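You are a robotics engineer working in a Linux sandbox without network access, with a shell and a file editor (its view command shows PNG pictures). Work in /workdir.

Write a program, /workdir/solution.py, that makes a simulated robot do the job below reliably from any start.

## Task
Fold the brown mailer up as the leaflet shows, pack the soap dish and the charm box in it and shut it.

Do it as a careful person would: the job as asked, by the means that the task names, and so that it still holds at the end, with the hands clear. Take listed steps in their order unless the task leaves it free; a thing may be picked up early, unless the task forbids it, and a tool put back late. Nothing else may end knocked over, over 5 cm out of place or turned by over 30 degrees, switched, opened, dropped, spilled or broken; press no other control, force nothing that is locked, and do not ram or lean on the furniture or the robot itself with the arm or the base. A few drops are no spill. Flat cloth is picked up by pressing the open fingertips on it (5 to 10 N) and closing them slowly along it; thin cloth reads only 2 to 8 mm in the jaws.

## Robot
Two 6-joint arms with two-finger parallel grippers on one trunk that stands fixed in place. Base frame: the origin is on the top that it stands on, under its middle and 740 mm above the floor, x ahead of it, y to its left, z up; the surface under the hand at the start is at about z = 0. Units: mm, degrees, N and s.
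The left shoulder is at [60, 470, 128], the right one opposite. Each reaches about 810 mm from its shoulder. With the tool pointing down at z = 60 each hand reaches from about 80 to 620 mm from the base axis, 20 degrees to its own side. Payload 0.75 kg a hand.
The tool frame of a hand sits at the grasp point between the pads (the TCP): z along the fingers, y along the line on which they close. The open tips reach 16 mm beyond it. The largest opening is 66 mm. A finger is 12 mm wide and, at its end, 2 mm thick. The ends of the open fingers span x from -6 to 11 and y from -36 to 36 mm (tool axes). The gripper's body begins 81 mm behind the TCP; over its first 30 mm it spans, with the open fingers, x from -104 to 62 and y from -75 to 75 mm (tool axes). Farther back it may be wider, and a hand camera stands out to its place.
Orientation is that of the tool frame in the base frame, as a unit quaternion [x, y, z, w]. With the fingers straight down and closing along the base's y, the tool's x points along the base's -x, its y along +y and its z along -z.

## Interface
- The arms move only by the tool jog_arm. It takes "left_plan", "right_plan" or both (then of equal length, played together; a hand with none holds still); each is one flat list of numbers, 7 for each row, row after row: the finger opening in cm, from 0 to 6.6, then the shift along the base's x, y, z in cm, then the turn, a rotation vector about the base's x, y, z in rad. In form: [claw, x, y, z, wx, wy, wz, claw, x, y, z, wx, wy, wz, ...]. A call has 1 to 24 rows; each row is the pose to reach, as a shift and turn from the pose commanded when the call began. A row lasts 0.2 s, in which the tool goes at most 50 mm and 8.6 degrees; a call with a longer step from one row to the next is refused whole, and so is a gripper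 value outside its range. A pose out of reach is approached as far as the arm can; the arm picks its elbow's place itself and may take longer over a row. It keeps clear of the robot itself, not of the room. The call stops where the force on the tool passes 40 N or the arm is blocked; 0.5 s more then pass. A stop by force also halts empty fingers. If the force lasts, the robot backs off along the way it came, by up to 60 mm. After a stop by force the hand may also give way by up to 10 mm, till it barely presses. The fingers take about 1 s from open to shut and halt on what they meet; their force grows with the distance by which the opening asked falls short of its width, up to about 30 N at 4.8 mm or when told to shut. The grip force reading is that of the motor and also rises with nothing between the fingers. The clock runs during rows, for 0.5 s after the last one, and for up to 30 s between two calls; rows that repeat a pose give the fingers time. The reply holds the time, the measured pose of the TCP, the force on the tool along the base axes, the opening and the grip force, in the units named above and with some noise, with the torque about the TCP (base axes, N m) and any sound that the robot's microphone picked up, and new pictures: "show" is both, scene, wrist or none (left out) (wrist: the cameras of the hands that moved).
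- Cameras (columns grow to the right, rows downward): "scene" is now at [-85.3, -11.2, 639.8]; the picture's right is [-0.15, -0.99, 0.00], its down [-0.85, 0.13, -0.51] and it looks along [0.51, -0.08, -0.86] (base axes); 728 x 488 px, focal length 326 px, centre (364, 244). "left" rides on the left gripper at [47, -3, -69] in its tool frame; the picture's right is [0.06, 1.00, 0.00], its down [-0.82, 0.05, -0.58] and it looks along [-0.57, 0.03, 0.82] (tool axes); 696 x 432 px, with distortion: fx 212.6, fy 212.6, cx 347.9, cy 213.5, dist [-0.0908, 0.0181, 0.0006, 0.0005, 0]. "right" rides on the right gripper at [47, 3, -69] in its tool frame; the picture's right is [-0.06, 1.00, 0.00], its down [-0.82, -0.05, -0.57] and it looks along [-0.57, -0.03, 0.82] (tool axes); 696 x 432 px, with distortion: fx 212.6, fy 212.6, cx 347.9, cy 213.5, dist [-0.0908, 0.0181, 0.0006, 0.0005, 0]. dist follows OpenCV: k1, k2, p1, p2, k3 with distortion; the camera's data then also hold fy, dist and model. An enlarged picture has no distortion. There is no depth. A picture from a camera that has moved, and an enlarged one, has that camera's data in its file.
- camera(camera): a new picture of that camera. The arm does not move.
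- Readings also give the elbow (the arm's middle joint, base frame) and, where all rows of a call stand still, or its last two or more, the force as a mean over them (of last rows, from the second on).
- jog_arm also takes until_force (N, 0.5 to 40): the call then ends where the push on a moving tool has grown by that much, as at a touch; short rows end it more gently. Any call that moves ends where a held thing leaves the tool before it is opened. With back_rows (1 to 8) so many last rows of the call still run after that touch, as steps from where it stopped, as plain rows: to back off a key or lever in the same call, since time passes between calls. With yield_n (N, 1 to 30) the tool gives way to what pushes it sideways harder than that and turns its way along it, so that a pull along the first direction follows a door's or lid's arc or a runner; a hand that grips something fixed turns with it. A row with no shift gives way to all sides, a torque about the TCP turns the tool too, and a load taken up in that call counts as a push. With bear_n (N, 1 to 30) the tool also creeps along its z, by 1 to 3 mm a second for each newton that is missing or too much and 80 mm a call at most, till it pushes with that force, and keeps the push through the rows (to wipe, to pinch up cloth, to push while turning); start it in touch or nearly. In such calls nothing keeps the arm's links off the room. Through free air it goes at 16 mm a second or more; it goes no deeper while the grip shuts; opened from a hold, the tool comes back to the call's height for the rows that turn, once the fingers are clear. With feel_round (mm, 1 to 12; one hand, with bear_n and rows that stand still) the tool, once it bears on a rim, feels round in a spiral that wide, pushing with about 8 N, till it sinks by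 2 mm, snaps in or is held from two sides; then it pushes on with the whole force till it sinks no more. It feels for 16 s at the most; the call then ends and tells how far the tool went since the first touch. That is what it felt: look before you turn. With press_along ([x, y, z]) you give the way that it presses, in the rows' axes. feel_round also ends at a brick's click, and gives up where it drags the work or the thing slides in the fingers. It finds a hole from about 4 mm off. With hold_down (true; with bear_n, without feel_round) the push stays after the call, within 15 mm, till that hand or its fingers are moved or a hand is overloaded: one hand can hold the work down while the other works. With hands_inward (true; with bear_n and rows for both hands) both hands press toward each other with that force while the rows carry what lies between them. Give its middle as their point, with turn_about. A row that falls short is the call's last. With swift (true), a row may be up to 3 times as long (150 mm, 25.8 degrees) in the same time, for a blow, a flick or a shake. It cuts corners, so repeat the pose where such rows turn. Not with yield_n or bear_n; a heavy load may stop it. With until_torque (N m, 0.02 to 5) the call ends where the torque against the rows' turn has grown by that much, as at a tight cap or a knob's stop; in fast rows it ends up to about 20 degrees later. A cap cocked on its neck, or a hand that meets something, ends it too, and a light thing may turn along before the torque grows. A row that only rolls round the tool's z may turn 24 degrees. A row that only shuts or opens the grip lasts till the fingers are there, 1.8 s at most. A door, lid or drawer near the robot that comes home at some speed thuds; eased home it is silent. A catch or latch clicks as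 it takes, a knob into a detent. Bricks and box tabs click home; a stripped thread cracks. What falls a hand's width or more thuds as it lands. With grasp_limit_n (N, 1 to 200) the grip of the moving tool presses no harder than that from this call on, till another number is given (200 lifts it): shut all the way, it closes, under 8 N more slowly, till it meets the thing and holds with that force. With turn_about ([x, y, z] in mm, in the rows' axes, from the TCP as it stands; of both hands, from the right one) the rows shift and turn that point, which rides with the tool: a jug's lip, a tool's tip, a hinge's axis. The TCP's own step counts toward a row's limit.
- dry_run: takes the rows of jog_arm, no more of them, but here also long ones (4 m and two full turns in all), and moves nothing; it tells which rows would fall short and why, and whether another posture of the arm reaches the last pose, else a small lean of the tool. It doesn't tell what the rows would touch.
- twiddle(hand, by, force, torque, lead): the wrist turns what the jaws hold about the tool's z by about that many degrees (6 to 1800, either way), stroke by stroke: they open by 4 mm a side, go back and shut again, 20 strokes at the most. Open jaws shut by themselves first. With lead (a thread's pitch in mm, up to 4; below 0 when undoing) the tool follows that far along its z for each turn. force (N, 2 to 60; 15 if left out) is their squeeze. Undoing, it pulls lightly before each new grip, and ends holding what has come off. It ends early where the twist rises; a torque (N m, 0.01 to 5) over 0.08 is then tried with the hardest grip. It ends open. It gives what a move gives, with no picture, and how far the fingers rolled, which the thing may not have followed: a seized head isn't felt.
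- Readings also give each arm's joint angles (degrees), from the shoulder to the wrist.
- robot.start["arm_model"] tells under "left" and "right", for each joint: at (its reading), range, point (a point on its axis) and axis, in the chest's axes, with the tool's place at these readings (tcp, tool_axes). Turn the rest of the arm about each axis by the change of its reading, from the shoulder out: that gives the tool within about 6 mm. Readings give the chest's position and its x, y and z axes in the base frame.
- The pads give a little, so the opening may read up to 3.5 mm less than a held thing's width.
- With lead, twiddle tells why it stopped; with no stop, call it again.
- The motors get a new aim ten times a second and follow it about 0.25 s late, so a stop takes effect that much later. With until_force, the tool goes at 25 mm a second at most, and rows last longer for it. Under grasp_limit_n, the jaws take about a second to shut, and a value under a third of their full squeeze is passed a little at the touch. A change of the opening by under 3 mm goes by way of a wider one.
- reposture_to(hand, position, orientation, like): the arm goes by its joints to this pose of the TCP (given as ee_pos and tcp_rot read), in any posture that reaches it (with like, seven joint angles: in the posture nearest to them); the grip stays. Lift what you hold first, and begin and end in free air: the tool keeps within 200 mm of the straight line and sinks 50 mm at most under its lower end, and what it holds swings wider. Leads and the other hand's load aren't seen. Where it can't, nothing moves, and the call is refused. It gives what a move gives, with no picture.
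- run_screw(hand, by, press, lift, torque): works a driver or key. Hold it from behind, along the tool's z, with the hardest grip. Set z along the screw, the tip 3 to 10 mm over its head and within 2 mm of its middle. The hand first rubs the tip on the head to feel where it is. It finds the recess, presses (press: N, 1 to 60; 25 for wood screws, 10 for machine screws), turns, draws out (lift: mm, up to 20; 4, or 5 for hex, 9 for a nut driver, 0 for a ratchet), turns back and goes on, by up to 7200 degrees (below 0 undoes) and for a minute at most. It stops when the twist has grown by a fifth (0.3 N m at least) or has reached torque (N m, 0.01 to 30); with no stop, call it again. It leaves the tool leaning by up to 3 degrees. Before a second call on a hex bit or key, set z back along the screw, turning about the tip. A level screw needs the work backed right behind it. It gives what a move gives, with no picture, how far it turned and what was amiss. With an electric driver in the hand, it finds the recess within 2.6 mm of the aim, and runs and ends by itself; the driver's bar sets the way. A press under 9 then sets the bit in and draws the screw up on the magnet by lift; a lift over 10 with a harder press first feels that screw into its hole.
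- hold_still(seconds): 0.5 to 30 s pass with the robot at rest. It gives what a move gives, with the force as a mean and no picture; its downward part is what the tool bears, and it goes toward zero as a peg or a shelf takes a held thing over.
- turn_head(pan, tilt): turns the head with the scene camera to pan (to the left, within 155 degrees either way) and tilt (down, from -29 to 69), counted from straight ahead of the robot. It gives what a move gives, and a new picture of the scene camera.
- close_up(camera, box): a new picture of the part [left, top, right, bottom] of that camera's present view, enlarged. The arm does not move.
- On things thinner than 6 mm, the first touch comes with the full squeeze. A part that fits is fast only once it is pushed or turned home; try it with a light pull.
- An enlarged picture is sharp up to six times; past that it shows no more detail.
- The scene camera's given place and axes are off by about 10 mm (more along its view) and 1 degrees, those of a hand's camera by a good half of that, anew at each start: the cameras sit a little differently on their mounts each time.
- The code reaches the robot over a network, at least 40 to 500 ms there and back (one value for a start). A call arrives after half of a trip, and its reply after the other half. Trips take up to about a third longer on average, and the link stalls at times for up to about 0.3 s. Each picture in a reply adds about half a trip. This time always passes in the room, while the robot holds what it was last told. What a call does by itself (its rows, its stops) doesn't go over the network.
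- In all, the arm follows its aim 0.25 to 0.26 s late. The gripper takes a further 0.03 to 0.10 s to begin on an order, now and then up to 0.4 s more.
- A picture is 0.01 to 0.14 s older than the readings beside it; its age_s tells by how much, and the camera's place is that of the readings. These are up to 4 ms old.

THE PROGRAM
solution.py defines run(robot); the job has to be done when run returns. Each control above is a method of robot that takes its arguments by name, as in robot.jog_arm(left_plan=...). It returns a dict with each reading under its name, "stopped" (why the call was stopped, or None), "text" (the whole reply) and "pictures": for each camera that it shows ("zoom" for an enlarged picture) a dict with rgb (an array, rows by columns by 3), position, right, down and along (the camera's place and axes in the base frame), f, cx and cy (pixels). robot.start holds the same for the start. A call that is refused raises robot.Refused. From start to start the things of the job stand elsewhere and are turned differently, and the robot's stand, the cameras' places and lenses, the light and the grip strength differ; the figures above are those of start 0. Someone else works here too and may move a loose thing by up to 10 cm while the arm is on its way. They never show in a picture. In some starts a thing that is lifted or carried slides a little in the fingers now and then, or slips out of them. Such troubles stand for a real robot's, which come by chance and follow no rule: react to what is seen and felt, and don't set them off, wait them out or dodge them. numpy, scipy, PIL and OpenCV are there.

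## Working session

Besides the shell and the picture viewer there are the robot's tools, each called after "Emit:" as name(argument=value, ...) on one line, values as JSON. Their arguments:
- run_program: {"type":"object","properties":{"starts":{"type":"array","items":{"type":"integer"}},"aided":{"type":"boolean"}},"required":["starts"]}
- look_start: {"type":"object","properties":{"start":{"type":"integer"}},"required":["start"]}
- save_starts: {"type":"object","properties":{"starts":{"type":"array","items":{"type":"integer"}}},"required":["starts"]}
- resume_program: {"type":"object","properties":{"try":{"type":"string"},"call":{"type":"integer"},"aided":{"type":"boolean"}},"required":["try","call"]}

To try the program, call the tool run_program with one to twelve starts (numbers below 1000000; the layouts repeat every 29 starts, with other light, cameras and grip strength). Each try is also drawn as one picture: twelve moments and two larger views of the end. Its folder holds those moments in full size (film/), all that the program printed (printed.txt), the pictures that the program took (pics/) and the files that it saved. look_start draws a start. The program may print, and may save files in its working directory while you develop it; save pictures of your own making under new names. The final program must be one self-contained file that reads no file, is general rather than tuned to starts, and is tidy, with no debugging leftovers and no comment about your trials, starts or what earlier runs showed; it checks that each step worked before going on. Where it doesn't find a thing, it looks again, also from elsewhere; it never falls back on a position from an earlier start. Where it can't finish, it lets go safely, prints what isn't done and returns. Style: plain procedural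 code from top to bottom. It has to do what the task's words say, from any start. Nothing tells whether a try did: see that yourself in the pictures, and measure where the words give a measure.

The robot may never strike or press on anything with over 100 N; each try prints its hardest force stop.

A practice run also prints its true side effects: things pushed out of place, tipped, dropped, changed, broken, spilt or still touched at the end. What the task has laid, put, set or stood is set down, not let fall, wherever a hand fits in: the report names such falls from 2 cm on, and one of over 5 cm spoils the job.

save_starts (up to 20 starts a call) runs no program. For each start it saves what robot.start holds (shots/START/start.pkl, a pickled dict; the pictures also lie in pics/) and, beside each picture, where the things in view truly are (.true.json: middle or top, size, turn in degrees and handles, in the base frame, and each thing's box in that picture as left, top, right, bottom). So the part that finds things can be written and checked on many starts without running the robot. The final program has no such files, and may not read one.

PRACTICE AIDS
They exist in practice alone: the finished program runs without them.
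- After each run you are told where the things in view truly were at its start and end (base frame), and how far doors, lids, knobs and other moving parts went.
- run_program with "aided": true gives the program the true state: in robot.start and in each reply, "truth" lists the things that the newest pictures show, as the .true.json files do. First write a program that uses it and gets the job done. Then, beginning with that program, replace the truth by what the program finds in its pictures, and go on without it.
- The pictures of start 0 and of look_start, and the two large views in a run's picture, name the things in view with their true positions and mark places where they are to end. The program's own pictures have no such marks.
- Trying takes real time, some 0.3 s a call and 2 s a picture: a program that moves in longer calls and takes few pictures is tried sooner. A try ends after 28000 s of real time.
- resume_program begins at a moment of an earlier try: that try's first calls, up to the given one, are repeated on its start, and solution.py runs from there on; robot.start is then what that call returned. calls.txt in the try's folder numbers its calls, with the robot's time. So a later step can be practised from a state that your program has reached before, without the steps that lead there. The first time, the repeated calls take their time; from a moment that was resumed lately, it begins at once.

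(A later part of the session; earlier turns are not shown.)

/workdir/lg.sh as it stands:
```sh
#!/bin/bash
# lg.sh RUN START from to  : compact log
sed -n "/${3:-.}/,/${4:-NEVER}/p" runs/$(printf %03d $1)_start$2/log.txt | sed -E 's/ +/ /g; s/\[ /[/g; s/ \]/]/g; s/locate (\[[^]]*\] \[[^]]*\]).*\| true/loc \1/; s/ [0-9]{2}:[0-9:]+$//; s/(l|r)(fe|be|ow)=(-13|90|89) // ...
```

Emit:
run_program(starts=[1,3,7,10,15,19,23,25], aided=true)

```text
start 1: the program ran to its end; ended at 708 s after 359 calls; force stops 0; side effects: none; picture: runs/080_start1/film.png
truly, at the start (base frame, mm): brown mailer middle [202.0, 26.0, 2.0], turned 93.0 degrees; soap dish middle [235.0, 400.0, 9.0], turned 36.0 degrees; brown mailer inside top [198.0, 26.0, 3.0], turned 93.0 degrees; charm box middle [27.0, -192.0, 9.0], turned -15.0 degrees; brown mailer front wall middle [287.0, 31.0, 2.0], turned to 0.0 degrees (shut 90.0, open 0.0); brown mailer left front ear middle [293.0, -79.0, 2.0], turned to -0.0 degrees (shut 90.0, open 0.0); brown mailer left outer wall middle [209.0, -92.0, 2.0], turned to -0.0 degrees (shut 90.0, open 0.0); brown mailer right front ear middle [280.0, 140.0, 2.0], turned to -0.0 degrees (shut 90.0, open 0.0); brown mailer left wall top middle [210.0, -125.0, 2.0], turned to 0.0 degrees (shut 90.0, open 0.0); brown mailer left inner wall middle [212.0, -157.0, 2.0], turned to 0.0 degrees (shut 90.0, open 0.0); brown mailer right outer wall middle [195.0, 144.0, 2.0], turned to -0.0 degrees (shut 90.0, open 0.0); brown mailer left back ear middle [124.0, -89.0, 2.0], turned to 0.0 degrees (shut 90.0, open 0.0); brown mailer back wall middle [116.0, 21.0, 2.0], turned to -0.0 degrees (shut 90.0, open 0.0); brown mailer right wall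 top middle [193.0, 176.0, 2.0], turned to 0.0 degrees (shut 90.0, open 0.0); brown mailer right inner wall middle [191.0, 209.0, 2.0], turned to 0.0 degrees (shut 90.0, open 0.0); brown mailer right back ear middle [111.0, 131.0, 2.0], turned to 0.0 degrees (shut 90.0, open 0.0)
truly, at the end (base frame, mm): brown mailer middle [238.0, 15.0, 2.0], turned 91.0 degrees; soap dish middle [235.0, 400.0, 9.0], turned 36.0 degrees; brown mailer inside top [234.0, 15.0, 3.0], turned 91.0 degrees; charm box middle [27.0, -192.0, 9.0], turned -15.0 degrees; brown mailer right lid wing middle [171.0, 112.0, 116.0], turned to -1.2 degrees (shut 90.0, open 0.0); brown mailer left lid wing middle [175.0, -85.0, 116.0], turned to 0.9 degrees (shut 90.0, open 0.0); brown mailer right wall top middle [236.0, 100.0, 61.0], turned to 82.0 degrees (shut 90.0, open 0.0); brown mailer left wall top middle [240.0, -70.0, 61.0], turned to 85.7 degrees (shut 90.0, open 0.0); brown mailer right front ear middle [269.0, 101.0, 31.0], turned to 89.5 degrees (shut 90.0, open 0.0); brown mailer left front ear middle [272.0, -70.0, 31.0], turned to 89.5 degrees (shut 90.0, open 0.0); brown mailer right outer wall middle [236.0, 103.0, 31.0], turned to 89.5 degrees (shut 90.0, open 0.0); brown mailer left outer wall middle [240.0, -74.0, 31.0], turned to 89.5 degrees (shut 90.0, open 0.0); brown mailer right inner wall middle [237.0, 96.0, 32.0], turned to 97.2 degrees (shut 90.0, open 0.0); brown mailer left inner wall middle [240.0, -67.0, 32.0], turned to 93.5 degrees (shut 90.0, open 0.0); brown mailer right back ear middle [203.0, 99.0, 31.0], turned to 89.5 degrees (shut 90.0, open 0.0); brown mailer left back ear middle [206.0, -71.0, 31.0], turned to 89.5 degrees (shut 90.0, open 0.0)
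truly, parts that move: brown mailer front wall turns from 90 (shut) to 0 (open) degrees: 0 at the start, 0 to 148.9 on the way, 87.9 at the end; brown mailer left front ear turns from 90 (shut) to 0 (open) degrees: -0 at the start, -29 to 150.5 on the way, 89.5 at the end; brown mailer left outer wall turns from 90 (shut) to 0 (open) degrees: -0 at the start, -0 to 90.4 on the way, 89.5 at the end; brown mailer right front ear turns from 90 (shut) to 0 (open) degrees: -0 at the start, -29 to 150.6 on the way, 89.5 at the end; brown mailer left wall top turns from 90 (shut) to 0 (open) degrees: 0 at the start, -0.8 to 97.3 on the way, 85.7 at the end; brown mailer left inner wall turns from 90 (shut) to 0 (open) degrees: 0 at the start, 0 to 109.6 on the way, 93.5 at the end; brown mailer right outer wall turns from 90 (shut) to 0 (open) degrees: -0 at the start, -0.1 to 90.2 on the way, 89.5 at the end; brown mailer left back ear turns from 90 (shut) to 0 (open) degrees: 0 at the start, -25.5 to 153.6 on the way, 89.5 at the end
The job is not done: a side wall could not be folded.

start 3: the program ran to its end; ended at 905 s after 443 calls; force stops 1, the hardest at 43 N; side effects: mailer flap is still touched; picture: runs/080_start3/film.png
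truly, at the start (base frame, mm): brown mailer middle [214.0, -6.0, 2.0], turned 54.0 degrees; soap dish middle [199.0, 308.0, 9.0], turned 30.0 degrees; brown mailer inside top [211.0, -3.0, 3.0], turned 54.0 degrees; charm box middle [139.0, -269.0, 9.0], turned -176.0 degrees; brown mailer right inner wall middle [321.0, 143.0, 2.0], turned to 0.0 degrees (shut 90.0, open 0.0); brown mailer right wall top middle [302.0, 117.0, 2.0], turned to 0.0 degrees (shut 90.0, open 0.0); brown mailer right outer wall middle [283.0, 90.0, 2.0], turned to -0.0 degrees (shut 90.0, open 0.0); brown mailer right front ear middle [347.0, 35.0, 2.0], turned to -0.0 degrees (shut 90.0, open 0.0); brown mailer front wall middle [284.0, -55.0, 2.0], turned to 0.0 degrees (shut 90.0, open 0.0); brown mailer left front ear middle [220.0, -144.0, 2.0], turned to -0.0 degrees (shut 90.0, open 0.0); brown mailer right back ear middle [209.0, 133.0, 2.0], turned to 0.0 degrees (shut 90.0, open 0.0); brown mailer left outer wall middle [146.0, -102.0, 2.0], turned to -0.0 degrees (shut 90.0, open 0.0); brown mailer left wall top middle [127.0, -128.0, 2.0], turned to 0.0 degrees (shut 90.0, open 0.0); brown mailer right lid wing middle [132.0, 174.0, 2.0], turned to 0.0 degrees (shut 90.0, open 0.0); brown mailer back wall middle [144.0, 44.0, 2.0], turned to -0.0 degrees (shut 90.0, open 0.0); brown mailer left inner wall middle [108.0, -155.0, 2.0], turned to 0.0 degrees (shut 90.0, open 0.0)
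truly, at the end (base frame, mm): brown mailer middle [295.0, 6.0, 2.0], turned 115.0 degrees; soap dish middle [304.0, -10.0, 12.0], turned 27.0 degrees; brown mailer inside top [291.0, 4.0, 3.0], turned 115.0 degrees; charm box middle [276.0, 36.0, 12.0], turned -154.0 degrees; brown mailer tuck flap middle [283.0, 0.0, 171.0], turned to 76.2 degrees (shut 90.0, open 0.0); brown mailer lid middle [252.0, -14.0, 115.0], turned to 7.2 degrees (shut 90.0, open 0.0); brown mailer right lid wing middle [238.0, 67.0, 113.0], turned to 83.8 degrees (shut 90.0, open 0.0); brown mailer left lid wing middle [305.0, -78.0, 113.0], turned to 80.6 degrees (shut 90.0, open 0.0); brown mailer right wall top middle [259.0, 83.0, 61.0], turned to 88.0 degrees (shut 90.0, open 0.0); brown mailer right front ear middle [289.0, 97.0, 31.0], turned to 89.5 degrees (shut 90.0, open 0.0); brown mailer right outer wall middle [258.0, 86.0, 31.0], turned to 89.5 degrees (shut 90.0, open 0.0); brown mailer right inner wall middle [261.0, 80.0, 32.0], turned to 91.3 degrees (shut 90.0, open 0.0); brown mailer left inner wall middle [333.0, -78.0, 60.0], turned to 75.1 degrees (shut 90.0, open 0.0); brown mailer front wall middle [347.0, 30.0, 31.0], turned to 87.4 degrees (shut 90.0, open 0.0); brown mailer back wall middle [244.0, -18.0, 31.0], turned to 91.2 degrees (shut 90.0, open 0.0); brown mailer left back ear middle [303.0, -85.0, 29.0], turned to 87.9 degrees (shut 90.0, open 0.0)
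truly, parts that move: brown mailer right inner wall turns from 90 (shut) to 0 (open) degrees: 0 at the start, 0 to 109.6 on the way, 91.3 at the end; brown mailer right wall top turns from 90 (shut) to 0 (open) degrees: 0 at the start, -0.5 to 98 on the way, 88 at the end; brown mailer right outer wall turns from 90 (shut) to 0 (open) degrees: -0 at the start, -0.1 to 90.5 on the way, 89.5 at the end; brown mailer right front ear turns from 90 (shut) to 0 (open) degrees: -0 at the start, -33.1 to 150.8 on the way, 89.5 at the end; brown mailer front wall turns from 90 (shut) to 0 (open) degrees: 0 at the start, -1 to 149.8 on the way, 87.4 at the end; brown mailer left front ear turns from 90 (shut) to 0 (open) degrees: -0 at the start, -33.1 to 149.7 on the way, 94.4 at the end; brown mailer right back ear turns from 90 (shut) to 0 (open) degrees: 0 at the start, -25.9 to 146 on the way, 89.5 at the end; brown mailer left outer wall turns from 90 (shut) to 0 (open) degrees: -0 at the start, -0.1 to 90.4 on the way, 51.5 at the end
The job is not done: a hand was stopped.

start 7: the program ran to its end; ended at 675 s after 349 calls; force stops 0; side effects: none; picture: runs/080_start7/film.png
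truly, at the start (base frame, mm): brown mailer middle [118.0, -41.0, 2.0], turned 92.0 degrees; soap dish middle [221.0, 286.0, 9.0], turned -80.0 degrees; brown mailer inside top [114.0, -41.0, 3.0], turned 92.0 degrees; charm box middle [30.0, -337.0, 9.0], turned -8.0 degrees; brown mailer right front ear middle [199.0, 71.0, 2.0], turned to -0.0 degrees (shut 90.0, open 0.0); brown mailer front wall middle [204.0, -39.0, 2.0], turned to 0.0 degrees (shut 90.0, open 0.0); brown mailer left front ear middle [206.0, -149.0, 2.0], turned to -0.0 degrees (shut 90.0, open 0.0); brown mailer right outer wall middle [115.0, 77.0, 2.0], turned to -0.0 degrees (shut 90.0, open 0.0); brown mailer right wall top middle [114.0, 109.0, 2.0], turned to 0.0 degrees (shut 90.0, open 0.0); brown mailer right inner wall middle [113.0, 142.0, 2.0], turned to 0.0 degrees (shut 90.0, open 0.0); brown mailer left inner wall middle [124.0, -224.0, 2.0], turned to 0.0 degrees (shut 90.0, open 0.0); brown mailer left outer wall middle [122.0, -159.0, 2.0], turned to -0.0 degrees (shut 90.0, open 0.0); brown mailer left wall top middle [123.0, -192.0, 2.0], turned to 0.0 degrees (shut 90.0, open 0.0); brown mailer right back ear middle [30.0, 66.0, 2.0], turned to 0.0 degrees (shut 90.0, open 0.0); brown mailer back wall middle [32.0, -44.0, 2.0], turned to -0.0 degrees (shut 90.0, open 0.0); brown mailer left back ear middle [37.0, -154.0, 2.0], turned to 0.0 degrees (shut 90.0, open 0.0)
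truly, at the end (base frame, mm): brown mailer middle [231.0, 5.0, 2.0], turned 92.0 degrees; soap dish middle [253.0, 349.0, 9.0], turned -64.0 degrees; brown mailer inside top [227.0, 5.0, 3.0], turned 92.0 degrees; charm box middle [30.0, -337.0, 9.0], turned -8.0 degrees; brown mailer left lid wing middle [171.0, -96.0, 116.0], turned to -1.1 degrees (shut 90.0, open 0.0); brown mailer right lid wing middle [165.0, 102.0, 116.0], turned to 1.0 degrees (shut 90.0, open 0.0); brown mailer right wall top middle [228.0, 90.0, 61.0], turned to 82.0 degrees (shut 90.0, open 0.0); brown mailer left wall top middle [234.0, -80.0, 61.0], turned to 86.7 degrees (shut 90.0, open 0.0); brown mailer right front ear middle [260.0, 91.0, 30.0], turned to 89.5 degrees (shut 90.0, open 0.0); brown mailer left front ear middle [266.0, -79.0, 30.0], turned to 89.5 degrees (shut 90.0, open 0.0); brown mailer right outer wall middle [228.0, 94.0, 31.0], turned to 89.6 degrees (shut 90.0, open 0.0); brown mailer left outer wall middle [234.0, -83.0, 31.0], turned to 89.5 degrees (shut 90.0, open 0.0); brown mailer right inner wall middle [228.0, 87.0, 32.0], turned to 97.3 degrees (shut 90.0, open 0.0); brown mailer left inner wall middle [234.0, -76.0, 32.0], turned to 92.6 degrees (shut 90.0, open 0.0); brown mailer right back ear middle [195.0, 89.0, 31.0], turned to 89.5 degrees (shut 90.0, open 0.0); brown mailer left back ear middle [201.0, -81.0, 31.0], turned to 89.5 degrees (shut 90.0, open 0.0)
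truly, parts that move: brown mailer right front ear turns from 90 (shut) to 0 (open) degrees: -0 at the start, -27.8 to 151.7 on the way, 89.5 at the end; brown mailer front wall turns from 90 (shut) to 0 (open) degrees: 0 at the start, 0 to 148.1 on the way, 88.2 at the end; brown mailer left front ear turns from 90 (shut) to 0 (open) degrees: -0 at the start, -27.8 to 145.1 on the way, 89.5 at the end; brown mailer right outer wall turns from 90 (shut) to 0 (open) degrees: -0 at the start, -0 to 90.4 on the way, 89.6 at the end; brown mailer right wall top turns from 90 (shut) to 0 (open) degrees: 0 at the start, 0 to 97.5 on the way, 82 at the end; brown mailer right inner wall turns from 90 (shut) to 0 (open) degrees: 0 at the start, 0 to 100.7 on the way, 97.3 at the end; brown mailer left inner wall turns from 90 (shut) to 0 (open) degrees: 0 at the start, -0.1 to 109.8 on the way, 92.6 at the end; brown mailer left outer wall turns from 90 (shut) to 0 (open) degrees: -0 at the start, -0.1 to 90.4 on the way, 89.5 at the end
The job is not done: a side wall could not be folded.

start 10: the program ran to its end; ended at 1005 s after 509 calls; force stops 0; side effects: none; picture: runs/080_start10/film.png
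truly, at the start (base frame, mm): brown mailer middle [189.0, -24.0, 2.0], turned 78.0 degrees; soap dish middle [64.0, 221.0, 9.0], turned -65.0 degrees; brown mailer inside top [185.0, -24.0, 3.0], turned 78.0 degrees; charm box middle [141.0, -287.0, 9.0], turned -162.0 degrees; brown mailer right front ear middle [294.0, 66.0, 2.0], turned to -0.0 degrees (shut 90.0, open 0.0); brown mailer right wall top middle [219.0, 123.0, 2.0], turned to 0.0 degrees (shut 90.0, open 0.0); brown mailer right outer wall middle [212.0, 91.0, 2.0], turned to -0.0 degrees (shut 90.0, open 0.0); brown mailer right inner wall middle [225.0, 155.0, 2.0], turned to 0.0 degrees (shut 90.0, open 0.0); brown mailer front wall middle [273.0, -41.0, 2.0], turned to 0.0 degrees (shut 90.0, open 0.0); brown mailer right back ear middle [128.0, 100.0, 2.0], turned to 0.0 degrees (shut 90.0, open 0.0); brown mailer left front ear middle [250.0, -149.0, 2.0], turned to -0.0 degrees (shut 90.0, open 0.0); brown mailer back wall middle [104.0, -7.0, 2.0], turned to -0.0 degrees (shut 90.0, open 0.0); brown mailer left inner wall middle [152.0, -204.0, 2.0], turned to 0.0 degrees (shut 90.0, open 0.0); brown mailer left wall top middle [159.0, -172.0, 2.0], turned to 0.0 degrees (shut 90.0, open 0.0); brown mailer left outer wall middle [165.0, -140.0, 2.0], turned to -0.0 degrees (shut 90.0, open 0.0); brown mailer right lid wing middle [41.0, 106.0, 2.0], turned to 0.0 degrees (shut 90.0, open 0.0)
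truly, at the end (base frame, mm): brown mailer middle [251.0, 2.0, 2.0], turned 93.0 degrees; soap dish middle [265.0, 345.0, 9.0], turned -6.0 degrees; brown mailer inside top [247.0, 2.0, 3.0], turned 93.0 degrees; charm box middle [252.0, -352.0, 9.0], turned 176.0 degrees; brown mailer right lid wing middle [188.0, 98.0, 116.0], turned to -0.9 degrees (shut 90.0, open 0.0); brown mailer left lid wing middle [198.0, -99.0, 116.0], turned to 0.9 degrees (shut 90.0, open 0.0); brown mailer right wall top middle [247.0, 87.0, 61.0], turned to 84.6 degrees (shut 90.0, open 0.0); brown mailer left wall top middle [255.0, -83.0, 61.0], turned to 88.5 degrees (shut 90.0, open 0.0); brown mailer right front ear middle [278.0, 89.0, 30.0], turned to 89.5 degrees (shut 90.0, open 0.0); brown mailer right outer wall middle [246.0, 91.0, 31.0], turned to 89.5 degrees (shut 90.0, open 0.0); brown mailer left front ear middle [286.0, -81.0, 30.0], turned to 89.5 degrees (shut 90.0, open 0.0); brown mailer left outer wall middle [255.0, -86.0, 31.0], turned to 89.5 degrees (shut 90.0, open 0.0); brown mailer right inner wall middle [247.0, 83.0, 32.0], turned to 94.6 degrees (shut 90.0, open 0.0); brown mailer left inner wall middle [255.0, -79.0, 32.0], turned to 90.8 degrees (shut 90.0, open 0.0); brown mailer right back ear middle [215.0, 86.0, 30.0], turned to 89.5 degrees (shut 90.0, open 0.0); brown mailer left back ear middle [223.0, -84.0, 30.0], turned to 89.5 degrees (shut 90.0, open 0.0)
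truly, parts that move: brown mailer right front ear turns from 90 (shut) to 0 (open) degrees: -0 at the start, -27.8 to 152.5 on the way, 89.5 at the end; brown mailer right wall top turns from 90 (shut) to 0 (open) degrees: 0 at the start, 0 to 98.2 on the way, 84.6 at the end; brown mailer right outer wall turns from 90 (shut) to 0 (open) degrees: -0 at the start, -0.1 to 90.5 on the way, 89.5 at the end; brown mailer right inner wall turns from 90 (shut) to 0 (open) degrees: 0 at the start, 0 to 110.2 on the way, 94.6 at the end; brown mailer front wall turns from 90 (shut) to 0 (open) degrees: 0 at the start, 0 to 148.2 on the way, 90.2 at the end; brown mailer right back ear turns from 90 (shut) to 0 (open) degrees: 0 at the start, -25.2 to 157.1 on the way, 89.5 at the end; brown mailer left front ear turns from 90 (shut) to 0 (open) degrees: -0 at the start, -27.8 to 152.6 on the way, 89.5 at the end; brown mailer back wall turns from 90 (shut) to 0 (open) degrees: -0 at the start, -0.2 to 146.9 on the way, 89.4 at the end
The job is not done: a side wall could not be folded.

start 15: the program ran to its end; ended at 870 s after 443 calls; force stops 0; side effects: none; picture: runs/080_start15/film.png
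truly, at the start (base frame, mm): brown mailer middle [171.0, 98.0, 2.0], turned 108.0 degrees; soap dish middle [226.0, 423.0, 9.0], turned -32.0 degrees; brown mailer inside top [167.0, 97.0, 3.0], turned 108.0 degrees; charm box middle [127.0, -322.0, 9.0], turned 50.0 degrees; brown mailer right front ear middle [217.0, 229.0, 2.0], turned to -0.0 degrees (shut 90.0, open 0.0); purple t-shirt middle [201.0, -716.0, 22.0], its own corners (two of the hem, then the upper outer ends) [[227.0, -731.0, 2.0], [184.0, -683.0, 36.0], [187.0, -635.0, 33.0], [237.0, -816.0, 6.0]], the middle of its top edge [98.0, -653.0, 4.0], 25% lying open; brown mailer front wall middle [252.0, 125.0, 2.0], turned to 0.0 degrees (shut 90.0, open 0.0); brown mailer right outer wall middle [134.0, 210.0, 2.0], turned to -0.0 degrees (shut 90.0, open 0.0); brown mailer right wall top middle [123.0, 241.0, 2.0], turned to 0.0 degrees (shut 90.0, open 0.0); brown mailer right inner wall middle [113.0, 272.0, 2.0], turned to 0.0 degrees (shut 90.0, open 0.0); brown mailer left front ear middle [286.0, 20.0, 2.0], turned to -0.0 degrees (shut 90.0, open 0.0); brown mailer right back ear middle [56.0, 175.0, 2.0], turned to 0.0 degrees (shut 90.0, open 0.0); brown mailer back wall middle [89.0, 71.0, 2.0], turned to -0.0 degrees (shut 90.0, open 0.0)
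truly, at the end (base frame, mm): brown mailer middle [251.0, -4.0, 2.0], turned 93.0 degrees; brown mailer left wall top middle [255.0, -89.0, 61.0], turned to 85.8 degrees (shut 90.0, open 0.0); brown mailer left front ear middle [288.0, -87.0, 31.0], turned to 89.5 degrees (shut 90.0, open 0.0); brown mailer right wall top middle [246.0, 81.0, 60.0], turned to 94.9 degrees (shut 90.0, open 0.0); brown mailer left outer wall middle [255.0, -92.0, 31.0], turned to 89.5 degrees (shut 90.0, open 0.0); brown mailer left inner wall middle [255.0, -85.0, 32.0], turned to 93.5 degrees (shut 90.0, open 0.0); brown mailer left lid wing middle [254.0, -81.0, 37.0], turned to 89.0 degrees (shut 90.0, open 0.0); brown mailer right outer wall middle [246.0, 84.0, 31.0], turned to 89.6 degrees (shut 90.0, open 0.0); brown mailer right inner wall middle [246.0, 78.0, 31.0], turned to 85.4 degrees (shut 90.0, open 0.0); brown mailer right lid wing middle [246.0, 74.0, 37.0], turned to 87.9 degrees (shut 90.0, open 0.0); brown mailer lid middle [250.0, -4.0, 58.0], turned to 91.1 degrees (shut 90.0, open 0.0); brown mailer front wall middle [308.0, -1.0, 31.0], turned to 87.3 degrees (shut 90.0, open 0.0); brown mailer back wall middle [195.0, -7.0, 31.0], turned to 91.3 degrees (shut 90.0, open 0.0)
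truly, parts that move: brown mailer right front ear turns from 90 (shut) to 0 (open) degrees: -0 at the start, -25.6 to 149.8 on the way, 89.5 at the end; brown mailer front wall turns from 90 (shut) to 0 (open) degrees: 0 at the start, -0.1 to 147.4 on the way, 87.3 at the end; brown mailer right outer wall turns from 90 (shut) to 0 (open) degrees: -0 at the start, -0.1 to 90.4 on the way, 89.6 at the end; brown mailer right wall top turns from 90 (shut) to 0 (open) degrees: 0 at the start, 0 to 98.3 on the way, 94.9 at the end; brown mailer right inner wall turns from 90 (shut) to 0 (open) degrees: 0 at the start, 0 to 110.2 on the way, 85.4 at the end; brown mailer left front ear turns from 90 (shut) to 0 (open) degrees: -0 at the start, -25.6 to 150.9 on the way, 89.5 at the end; brown mailer right back ear turns from 90 (shut) to 0 (open) degrees: 0 at the start, -28 to 150.9 on the way, 89.5 at the end; brown mailer back wall turns from 90 (shut) to 0 (open) degrees: -0 at the start, -0.1 to 148.3 on the way, 91.3 at the end
The mailer is folded, packed and shut.

start 19: the program ran to its end; ended at 888 s after 411 calls; force stops 0; side effects: none; picture: runs/080_start19/film.png
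truly, at the start (base frame, mm): brown mailer middle [227.0, -28.0, 2.0], turned 72.0 degrees; soap dish middle [124.0, 200.0, 9.0], turned -4.0 degrees; brown mailer inside top [223.0, -27.0, 3.0], turned 72.0 degrees; charm box middle [77.0, -281.0, 9.0], turned -82.0 degrees; brown mailer right front ear middle [341.0, 51.0, 2.0], turned to -0.0 degrees (shut 90.0, open 0.0); brown mailer right wall top middle [273.0, 116.0, 2.0], turned to 0.0 degrees (shut 90.0, open 0.0); brown mailer right inner wall middle [283.0, 146.0, 2.0], turned to 0.0 degrees (shut 90.0, open 0.0); brown mailer right outer wall middle [263.0, 84.0, 2.0], turned to -0.0 degrees (shut 90.0, open 0.0); brown mailer right back ear middle [180.0, 102.0, 2.0], turned to 0.0 degrees (shut 90.0, open 0.0); brown mailer front wall middle [309.0, -54.0, 2.0], turned to 0.0 degrees (shut 90.0, open 0.0); brown mailer left front ear middle [275.0, -159.0, 2.0], turned to -0.0 degrees (shut 90.0, open 0.0); brown mailer back wall middle [145.0, -2.0, 2.0], turned to -0.0 degrees (shut 90.0, open 0.0); brown mailer right lid wing middle [94.0, 118.0, 2.0], turned to 0.0 degrees (shut 90.0, open 0.0); brown mailer left inner wall middle [172.0, -203.0, 2.0], turned to 0.0 degrees (shut 90.0, open 0.0); brown mailer left wall top middle [181.0, -172.0, 2.0], turned to 0.0 degrees (shut 90.0, open 0.0); brown mailer left outer wall middle [191.0, -141.0, 2.0], turned to -0.0 degrees (shut 90.0, open 0.0)
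truly, at the end (base frame, mm): brown mailer middle [248.0, -1.0, 2.0], turned 93.0 degrees; brown mailer left wall top middle [252.0, -86.0, 60.0], turned to 94.8 degrees (shut 90.0, open 0.0); brown mailer right wall top middle [243.0, 84.0, 61.0], turned to 82.7 degrees (shut 90.0, open 0.0); brown mailer left outer wall middle [252.0, -90.0, 31.0], turned to 89.6 degrees (shut 90.0, open 0.0); brown mailer left inner wall middle [252.0, -83.0, 31.0], turned to 85.4 degrees (shut 90.0, open 0.0); brown mailer left lid wing middle [252.0, -79.0, 37.0], turned to 88.0 degrees (shut 90.0, open 0.0); brown mailer right outer wall middle [243.0, 87.0, 31.0], turned to 89.6 degrees (shut 90.0, open 0.0); brown mailer right inner wall middle [243.0, 80.0, 32.0], turned to 96.5 degrees (shut 90.0, open 0.0); brown mailer right lid wing middle [243.0, 76.0, 37.0], turned to 89.0 degrees (shut 90.0, open 0.0); brown mailer lid middle [247.0, -1.0, 58.0], turned to 91.1 degrees (shut 90.0, open 0.0); brown mailer front wall middle [305.0, 2.0, 31.0], turned to 88.4 degrees (shut 90.0, open 0.0); brown mailer back wall middle [192.0, -4.0, 31.0], turned to 91.3 degrees (shut 90.0, open 0.0)
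truly, parts that move: brown mailer right front ear turns from 90 (shut) to 0 (open) degrees: -0 at the start, -27.7 to 148.1 on the way, 89.5 at the end; brown mailer right wall top turns from 90 (shut) to 0 (open) degrees: 0 at the start, 0 to 97.8 on the way, 82.7 at the end; brown mailer right inner wall turns from 90 (shut) to 0 (open) degrees: 0 at the start, 0 to 110.2 on the way, 96.5 at the end; brown mailer right outer wall turns from 90 (shut) to 0 (open) degrees: -0 at the start, -0 to 90.4 on the way, 89.6 at the end; brown mailer right back ear turns from 90 (shut) to 0 (open) degrees: 0 at the start, -23.2 to 154 on the way, 89.5 at the end; brown mailer front wall turns from 90 (shut) to 0 (open) degrees: 0 at the start, -0.2 to 148.1 on the way, 88.4 at the end; brown mailer left front ear turns from 90 (shut) to 0 (open) degrees: -0 at the start, -27.7 to 150 on the way, 89.5 at the end; brown mailer back wall turns from 90 (shut) to 0 (open) degrees: -0 at the start, -0.1 to 146.2 on the way, 91.3 at the end
The mailer is folded, packed and shut.

start 23: the program ran to its end; ended at 648 s after 333 calls; force stops 0; side effects: none; picture: runs/080_start23/film.png
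truly, at the start (base frame, mm): brown mailer middle [154.0, -5.0, 2.0], turned 57.0 degrees; soap dish middle [92.0, 311.0, 9.0], turned -127.0 degrees; brown mailer inside top [151.0, -3.0, 3.0], turned 57.0 degrees; charm box middle [278.0, -180.0, 9.0], turned 166.0 degrees; brown mailer front wall middle [226.0, -51.0, 2.0], turned to 0.0 degrees (shut 90.0, open 0.0); brown mailer right front ear middle [285.0, 41.0, 2.0], turned to -0.0 degrees (shut 90.0, open 0.0); brown mailer left front ear middle [165.0, -143.0, 2.0], turned to -0.0 degrees (shut 90.0, open 0.0); brown mailer right outer wall middle [218.0, 94.0, 2.0], turned to -0.0 degrees (shut 90.0, open 0.0); brown mailer left outer wall middle [90.0, -104.0, 2.0], turned to -0.0 degrees (shut 90.0, open 0.0); brown mailer right inner wall middle [253.0, 149.0, 2.0], turned to 0.0 degrees (shut 90.0, open 0.0); brown mailer right wall top middle [236.0, 122.0, 2.0], turned to 0.0 degrees (shut 90.0, open 0.0); brown mailer left wall top middle [72.0, -132.0, 2.0], turned to 0.0 degrees (shut 90.0, open 0.0); brown mailer left inner wall middle [55.0, -159.0, 2.0], turned to 0.0 degrees (shut 90.0, open 0.0); brown mailer right back ear middle [143.0, 133.0, 2.0], turned to 0.0 degrees (shut 90.0, open 0.0); brown mailer back wall middle [82.0, 42.0, 2.0], turned to -0.0 degrees (shut 90.0, open 0.0); brown mailer left back ear middle [23.0, -51.0, 2.0], turned to 0.0 degrees (shut 90.0, open 0.0)
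truly, at the end (base frame, mm): brown mailer middle [243.0, -5.0, 2.0], turned 92.0 degrees; soap dish middle [92.0, 311.0, 9.0], turned -127.0 degrees; brown mailer inside top [239.0, -5.0, 3.0], turned 92.0 degrees; charm box middle [250.0, -348.0, 9.0], turned 146.0 degrees; brown mailer left lid wing middle [193.0, -106.0, 116.0], turned to 1.0 degrees (shut 90.0, open 0.0); brown mailer right lid wing middle [186.0, 92.0, 116.0], turned to -2.2 degrees (shut 90.0, open 0.0); brown mailer left inner wall middle [249.0, -188.0, 2.0], turned to -0.0 degrees (shut 90.0, open 0.0); brown mailer right wall top middle [240.0, 80.0, 61.0], turned to 85.0 degrees (shut 90.0, open 0.0); brown mailer left wall top middle [248.0, -156.0, 2.0], turned to 0.1 degrees (shut 90.0, open 0.0); brown mailer left front ear middle [278.0, -90.0, 30.0], turned to 86.9 degrees (shut 90.0, open 0.0); brown mailer right front ear middle [273.0, 81.0, 30.0], turned to 89.5 degrees (shut 90.0, open 0.0); brown mailer right outer wall middle [240.0, 83.0, 31.0], turned to 89.5 degrees (shut 90.0, open 0.0); brown mailer left outer wall middle [247.0, -123.0, 2.0], turned to 0.2 degrees (shut 90.0, open 0.0); brown mailer right inner wall middle [240.0, 76.0, 32.0], turned to 94.3 degrees (shut 90.0, open 0.0); brown mailer left back ear middle [215.0, -91.0, 29.0], turned to 89.8 degrees (shut 90.0, open 0.0); brown mailer right back ear middle [209.0, 79.0, 29.0], turned to 89.5 degrees (shut 90.0, open 0.0)
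truly, parts that move: brown mailer front wall turns from 90 (shut) to 0 (open) degrees: 0 at the start, -1.5 to 153.9 on the way, 88.3 at the end; brown mailer right front ear turns from 90 (shut) to 0 (open) degrees: -0 at the start, -48.9 to 151.2 on the way, 89.5 at the end; brown mailer left front ear turns from 90 (shut) to 0 (open) degrees: -0 at the start, -48.9 to 149.6 on the way, 86.9 at the end; brown mailer right outer wall turns from 90 (shut) to 0 (open) degrees: -0 at the start, -0.1 to 90.4 on the way, 89.5 at the end; brown mailer left outer wall turns from 90 (shut) to 0 (open) degrees: -0 at the start, -0 to 1.9 on the way, 0.2 at the end; brown mailer right inner wall turns from 90 (shut) to 0 (open) degrees: 0 at the start, 0 to 109.2 on the way, 94.3 at the end; brown mailer right wall top turns from 90 (shut) to 0 (open) degrees: 0 at the start, 0 to 96.2 on the way, 85 at the end; brown mailer left wall top turns from 90 (shut) to 0 (open) degrees: 0 at the start, 0 to 0.4 on the way, 0.1 at the end
The job is not done: a side wall could not be folded.

start 25: the program ran to its end; ended at 765 s after 363 calls; force stops 0; side effects: none; picture: runs/080_start25/film.png
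truly, at the start (base frame, mm): brown mailer middle [168.0, 59.0, 2.0], turned 103.0 degrees; soap dish middle [276.0, 314.0, 9.0], turned -45.0 degrees; brown mailer inside top [164.0, 58.0, 3.0], turned 103.0 degrees; charm box middle [253.0, -292.0, 9.0], turned 150.0 degrees; brown mailer left front ear middle [275.0, -29.0, 2.0], turned to -0.0 degrees (shut 90.0, open 0.0); brown mailer left inner wall middle [209.0, -119.0, 2.0], turned to 0.0 degrees (shut 90.0, open 0.0); brown mailer left wall top middle [202.0, -88.0, 2.0], turned to 0.0 degrees (shut 90.0, open 0.0); brown mailer left outer wall middle [194.0, -56.0, 2.0], turned to -0.0 degrees (shut 90.0, open 0.0); brown mailer front wall middle [251.0, 78.0, 2.0], turned to 0.0 degrees (shut 90.0, open 0.0); brown mailer left back ear middle [110.0, -67.0, 2.0], turned to 0.0 degrees (shut 90.0, open 0.0); brown mailer right front ear middle [226.0, 185.0, 2.0], turned to -0.0 degrees (shut 90.0, open 0.0); brown mailer back wall middle [84.0, 40.0, 2.0], turned to -0.0 degrees (shut 90.0, open 0.0); brown mailer right inner wall middle [127.0, 238.0, 2.0], turned to 0.0 degrees (shut 90.0, open 0.0); brown mailer right wall top middle [134.0, 206.0, 2.0], turned to 0.0 degrees (shut 90.0, open 0.0); brown mailer left lid wing middle [23.0, -75.0, 2.0], turned to 0.0 degrees (shut 90.0, open 0.0); brown mailer right outer wall middle [141.0, 174.0, 2.0], turned to -0.0 degrees (shut 90.0, open 0.0)
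truly, at the end (base frame, mm): brown mailer middle [236.0, 15.0, 2.0], turned 93.0 degrees; soap dish middle [263.0, 341.0, 9.0], turned -42.0 degrees; brown mailer inside top [232.0, 15.0, 3.0], turned 93.0 degrees; charm box middle [246.0, -337.0, 9.0], turned 142.0 degrees; brown mailer right lid wing middle [167.0, 110.0, 116.0], turned to -0.8 degrees (shut 90.0, open 0.0); brown mailer left lid wing middle [179.0, -87.0, 116.0], turned to 0.9 degrees (shut 90.0, open 0.0); brown mailer right wall top middle [232.0, 100.0, 61.0], turned to 82.8 degrees (shut 90.0, open 0.0); brown mailer left wall top middle [241.0, -70.0, 61.0], turned to 88.5 degrees (shut 90.0, open 0.0); brown mailer right front ear middle [264.0, 102.0, 31.0], turned to 89.5 degrees (shut 90.0, open 0.0); brown mailer left front ear middle [274.0, -68.0, 31.0], turned to 89.5 degrees (shut 90.0, open 0.0); brown mailer right outer wall middle [231.0, 104.0, 31.0], turned to 89.5 degrees (shut 90.0, open 0.0); brown mailer left outer wall middle [241.0, -73.0, 31.0], turned to 89.5 degrees (shut 90.0, open 0.0); brown mailer right inner wall middle [232.0, 97.0, 32.0], turned to 96.5 degrees (shut 90.0, open 0.0); brown mailer left inner wall middle [241.0, -66.0, 32.0], turned to 90.8 degrees (shut 90.0, open 0.0); brown mailer right back ear middle [198.0, 98.0, 31.0], turned to 89.5 degrees (shut 90.0, open 0.0); brown mailer left back ear middle [208.0, -72.0, 31.0], turned to 89.5 degrees (shut 90.0, open 0.0)
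truly, parts that move: brown mailer left front ear turns from 90 (shut) to 0 (open) degrees: -0 at the start, -35.1 to 146.7 on the way, 89.5 at the end; brown mailer left inner wall turns from 90 (shut) to 0 (open) degrees: 0 at the start, 0 to 104.6 on the way, 90.8 at the end; brown mailer left wall top turns from 90 (shut) to 0 (open) degrees: 0 at the start, 0 to 98 on the way, 88.5 at the end; brown mailer left outer wall turns from 90 (shut) to 0 (open) degrees: -0 at the start, -0 to 90.4 on the way, 89.5 at the end; brown mailer front wall turns from 90 (shut) to 0 (open) degrees: 0 at the start, 0 to 150.3 on the way, 87.1 at the end; brown mailer left back ear turns from 90 (shut) to 0 (open) degrees: 0 at the start, -25.4 to 149.9 on the way, 89.5 at the end; brown mailer right front ear turns from 90 (shut) to 0 (open) degrees: -0 at the start, -35.1 to 152 on the way, 89.5 at the end; brown mailer back wall turns from 90 (shut) to 0 (open) degrees: -0 at the start, -0.1 to 147 on the way, 86.7 at the end
The job is not done: a side wall could not be folded.
```

```bash
cd /workdir; for s in 1 7 10 25; do echo "=== $s"; grep -E 'loc .*outer|HITCH|seated' runs/080_start$s/log.txt | sed -E 's/ +/ /g; s/\|.*//; s/ l\[.*//; s/ r\[.*//' | cut -c1-150; done; echo == 23; W=200 ./lg.sh 80 23 'a side wall' | head -40
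```

```text
=== 1
 229 ('seated', 2)
 loc [235. -1.3 87.9] [-2.6 -1.2 -0.2] [12 2 2] front=87 back=85 outer1=92 top1=88 inner1=95 
 264 ('seated', 0)
 269 ('seated', 2)
 loc [236.9 0.7 88.4] [2. 2. 0.5] [12 1 2] front=90 back=86 outer-1=99 top-1=32 inner-1=96 
 286 ('seated', 0)
 291 ('seated', 0)
 296 ('seated', 0)
 loc [241.4 4.1 88.9] [4.5 3.5 0.5] [11 1 2] front=90 back=85 outer-1=100 top-1=22 inner-1=96 
 313 ('seated', 0)
 318 ('seated', 0)
 323 ('seated', 0)
 loc [244.8 6.1 88.9] [ 3.4 2. -0.1] [11 2 2] front=90 back=86 outer-1=99 top-1=28 inner-1=96 
 340 ('seated', 0)
 345 ('seated', 0)
 350 ('seated', 0)
 loc [247.4 7.8 89.4] [2.5 1.7 0.6] [12 1 2] front=90 back=86 outer-1=100 top-1=22 inner-1=96 
=== 7
 223 ('seated', 2)
 loc [230.2 -0.9 89.1] [-4.2 -1.2 -1.7] [13 4 2] front=86 back=86 outer1=92 top1=85 inner1=95 
 259 ('seated', 2)
 loc [230.2 0.5 89.5] [0. 1.4 0.4] [12 2 3] front=90 back=86 outer-1=100 top-1=28 inner-1=95 
 276 ('seated', 0)
 281 ('seated', 0)
 286 ('seated', 0)
 loc [231.3 1.2 90.3] [1.1 0.7 0.8] [12 2 2] front=90 back=86 outer-1=101 top-1=26 inner-1=95 
 303 ('seated', 0)
 308 ('seated', 0)
 313 ('seated', 0)
 loc [232.3 2.4 91.5] [1. 1.3 1.2] [12 2 3] front=90 back=86 outer-1=102 top-1=15 inner-1=95 
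 330 ('seated', 0)
 335 ('seated', 0)
 340 ('seated', 0)
 loc [234.4 2.9 92.6] [2.1 0.5 1.1] [12 2 2] front=90 back=86 outer-1=100 top-1=31 inner-1=95 
=== 10
HITCH the back wall a flap could not be gripped
 276 ('seated', 0)
 281 ('seated', 0)
 286 ('seated', 2)
 loc [229. -0. 91.2] [-4.1 0.4 -1.2] [9 3 2] front=85 back=84 outer1=99 top1=41 inner1=95 
 308 ('seated', 0)
 313 ('seated', 0)
 318 ('seated', 0)
 loc [232.2 -0.7 90.8] [ 3.2 -0.7 -0.4] [10 2 2] front=90 back=91 outer1=98 top1=43 inner1=95 
 340 ('seated', 0)
 345 ('seated', 0)
 350 ('seated', 0)
 loc [235.8 -0.4 91. ] [3.6 0.3 0.2] [10 2 2] front=91 back=91 outer1=100 top1=38 inner1=95 
 372 ('seated', 0)
 377 ('seated', 0)
 382 ('seated', 0)
 loc [238.7 -1.2 90.8] [ 2.9 -0.8 -0.3] [10 3 2] front=91 back=91 outer1=95 top1=85 inner1=95 
 419 ('seated', 2)
 loc [238.9 0. 91.1] [0.2 1.2 0.4] [11 1 2] front=92 back=89 outer-1=100 top-1=34 inner-1=95 
 436 ('seated', 0)
 441 ('seated', 0)
 446 ('seated', 0)
 loc [239.8 2.7 92.3] [0.9 2.7 1.2] [12 2 2] front=92 back=89 outer-1=97 top-1=41 inner-1=95 
 463 ('seated', 0)
 468 ('seated', 0)
 473 ('seated', 0)
 loc [241.7 3.6 93.2] [1.9 0.9 0.9] [11 1 2] front=92 back=89 outer-1=95 top-1=54 inner-1=93 
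 490 ('seated', 0)
 495 ('seated', 0)
 500 ('seated', 0)
 loc [243.2 6.3 94.1] [1.5 2.7 0.8] [12 1 2] front=92 back=89 outer-1=96 top-1=45 inner-1=95 
=== 25
 238 ('seated', 2)
 loc [237.1 1.6 91.7] [-0.6 2.5 -1.1] [12 2 2] front=86 back=86 outer1=92 top1=85 inner1=95 
 273 ('seated', 2)
 loc [233.8 5.4 92.2] [-3.3 3.8 0.5] [12 2 2] front=89 back=88 outer-1=101 top-1=20 inner-1=95 
 290 ('seated', 0)
 295 ('seated', 0)
 300 ('seated', 0)
 loc [234.1 10.4 92.9] [0.3 5. 0.7] [11 2 2] front=89 back=87 outer-1=99 top-1=30 inner-1=97 
 317 ('seated', 0)
 322 ('seated', 0)
 327 ('seated', 0)
 loc [235.9 14.1 94.1] [1.8 3.7 1.2] [12 2 2] front=89 back=87 outer-1=98 top-1=33 inner-1=97 
 344 ('seated', 0)
 349 ('seated', 0)
 354 ('seated', 0)
 loc [236.7 20.8 94.8] [0.8 6.7 0.7] [11 1 2] front=89 back=87 outer-1=95 top-1=47 inner-1=97 
== 23
MARK 233 a side wall t 460.9
MARK 235 side up t 468.6
 237 front l[73.1 -64.3 43.1] F[-2 -6 -1]w0 r[22.8 -17.7 3.8] F[-4 -2 23]w0 Z=115 bw=88 fw=91 lfe=87 riw=97 rwt=82 [(236, -6, 2, 92.0, 0)]
 239 back l[56.5 46.7 199.1] F[1 1 0]w0 r[23. -17.4 3.8] F[-3 -1 21]w0 Z=115 bw=91 fw=91 lfe=87 l=6 riw=97 rlwg=-2 rwt=82 [(235, -6, 2, 93.0, 0)]
 242 rolled l[50.9 -13.4 53.8] F[2 1 -1]w49 r[23. -17.5 3.8] F[-4 -2 22]w0 Z=115 bw=91 fw=91 lfe=87 riw=97 rlwg=-2 rwt=82 [(235, -6, 2, 93.0, 0)]
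 245 deep l[62.6 -14.5 14.8] F[2 1 1]w32 Z=115 bw=91 fw=91 riw=97 rlwg=-2 rwt=82 [(235, -6, 2, 93.0, 0)]
MARK 245 deep t 496.2
 249 squeezed l[91.7 -14.8 21.2] F[3 2 0]w13 Z=116 bw=91 fw=91 riw=97 rlwg=-2 rwt=82 [(236, -4, 2, 92.0, 0)]
 250 ('seated', 0) l[91. -14.8 9.9] F[0 1 4]w12 Z=115 bw=91 fw=89 riw=96 rlwg=-2 rwt=85 [(236, -5, 2, 92.0, 0)]
 254 squeezed l[92.2 -15.8 20.5] F[3 2 1]w12 Z=116 bw=91 fw=89 riw=96 rlwg=-2 rwt=84 [(238, -3, 2, 92.0, 0)]
 255 ('seated', 0) l[91.7 -15.6 7.9] F[-1 0 3]w12 Z=115 bw=91 fw=89 riw=95 rlwg=-2 rwt=86 [(238, -5, 2, 92.0, 0)]
 259 squeezed l[91.1 -15.3 20.3] F[3 0 0]w12 Z=116 bw=91 fw=89 riw=95 rlwg=-2 rwt=84 [(239, -5, 2, 92.0, 0)]
 260 ('seated', 0) l[92.4 -14.6 8.5] F[0 0 2]w12 Z=115 bw=91 fw=89 riw=95 rlwg=-2 rwt=86 [(239, -4, 2, 92.0, 0)]
 loc [239.6 -0.9 92.7] [2.2 0.8 0.1] [11 2 2] front=90 back=91 outer1=101 top1=26 inner1=95 | lfe=87 riw=94 rlwg=-2 rwt=85 [(239, -5, 2, 92.0, 0)]
MARK 265 a side wall t 520.0
MARK 267 side up t 527.7
 269 front l[73.1 -64.7 43.2] F[-2 -6 -1]w0 r[23.5 -18.6 3.5] F[-3 -2 24]w0 Z=115 bw=91 fw=91 lfe=87 riw=94 rwt=85 [(238, -5, 2, 92.0, 0)]
 271 back l[57.2 46.1 198.7] F[3 1 -1]w0 r[23.5 -18.1 3.8] F[-2 -1 21]w0 Z=115 bw=91 fw=91 lfe=87 l=5 riw=94 rlwg=-2 rwt=85 [(238, -6, 2, 93.0, 0)]
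 274 rolled l[50.9 -13.9 54.] F[2 1 0]w49 r[23.7 -18. 3.8] F[-3 -1 23]w0 Z=115 bw=91 fw=91 lfe=87 riw=94 rlwg=-2 rwt=85 [(238, -6, 2, 93.0, 0)]
 277 deep l[62.5 -14.6 14.4] F[3 1 1]w32 Z=115 bw=91 fw=91 riw=94 rlwg=-2 rwt=85 [(238, -6, 2, 93.0, 0)]
MARK 277 deep t 555.4
 281 squeezed l[92.6 -14.3 20.] F[2 2 1]w15 Z=115 bw=91 fw=91 riw=95 rlwg=-2 rwt=84 [(238, -4, 2, 92.0, 0)]
 282 ('seated', 0) l[91. -14.9 9.3] F[0 1 4]w12 Z=115 bw=91 fw=88 riw=94 rlwg=-2 rwt=86 [(239, -4, 2, 93.0, 0)]
 286 squeezed l[91.6 -16.4 20.] F[1 0 1]w14 Z=115 bw=91 fw=88 riw=95 rlwg=-2 rwt=85 [(240, -4, 2, 92.0, 0)]
 287 ('seated', 0) l[91.9 -14.9 8.5] F[-1 -1 3]w12 Z=115 bw=91 fw=88 riw=94 rlwg=-2 rwt=86 [(240, -4, 2, 92.0, 0)]
 291 squeezed l[93.5 -15.2 20.4] F[2 1 0]w15 Z=115 bw=91 fw=88 riw=95 rlwg=-2 rwt=84 [(241, -3, 2, 92.0, 0)]
 292 ('seated', 0) l[91.9 -14.8 6.6] F[1 0 2]w12 Z=115 bw=91 fw=88 riw=95 rlwg=-2 rwt=85 [(241, -3, 2, 92.0, 0)]
 loc [241.8 -1. 92.7] [2.2 -0.2 0.] [11 2 2] front=90 back=91 outer1=102 top1=21 inner1=95 | lfe=87 riw=94 rlwg=-2 rwt=85 [(241, -5, 2, 92.0, 0)]
MARK 297 a side wall t 580.0
MARK 299 side up t 587.6
 301 front l[72.7 -64.9 42.6] F[-3 -7 0]w0 r[23. -17.9 3.6] F[-3 -2 23]w0 Z=115 bw=91 fw=90 lfe=87 riw=94 rwt=85 [(240, -6, 2, 92.0, 0)]
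 303 back l[56.2 47. 198.6] F[3 1 -1]w0 r[23.4 -17.5 3.9] F[-2 -2 22]w0 Z=115 bw=91 fw=91 lfe=87 l=5 riw=94 rlwg=-2 rwt=85 [(240, -6, 2, 93.0, 0)]
 306 rolled l[50.5 -14.8 53.2] F[1 2 0]w49 r[23.6 -17.4 3.9] F[-3 -1 21]w0 Z=115 bw=91 fw=91 lfe=87 riw=94 rlwg=-2 rwt=85 [(240, -6, 2, 93.0, 0)]
 309 deep l[63. -13.2 14.5] F[2 2 -1]w32 Z=115 bw=91 fw=91 riw=94 rlwg=-2 rwt=85 [(240, -7, 2, 93.0, 0)]
MARK 309 deep t 615.3
 313 squeezed l[92.6 -15.2 20.4] F[1 2 -1]w14 Z=115 bw=91 fw=91 riw=95 rlwg=-2 rwt=84 [(240, -4, 2, 92.0, 0)]
 314 ('seated', 0) l[90.8 -14.9 9.5] F[-1 0 5]w12 Z=115 bw=91 fw=89 riw=94 rlwg=-2 rwt=86 [(241, -5, 2, 92.0, 0)]
 318 squeezed l[92.3 -14.9 19.9] F[2 1 0]w13 Z=116 bw=91 fw=88 riw=95 rlwg=-2 rwt=85 [(242, -3, 2, 92.0, 0)]
 319 ('seated', 0) l[92.1 -14.8 8.1] F[-1 0 2]w13 Z=115 bw=91 fw=88 riw=94 rlwg=-2 rwt=86 [(243, -4, 2, 92.0, 0)]
 323 squeezed l[93.4 -13.6 18.1] F[2 2 0]w15 Z=115 bw=91 fw=88 riw=94 rlwg=-2 rwt=85 [(242, -4, 2, 92.0, 0)]
```

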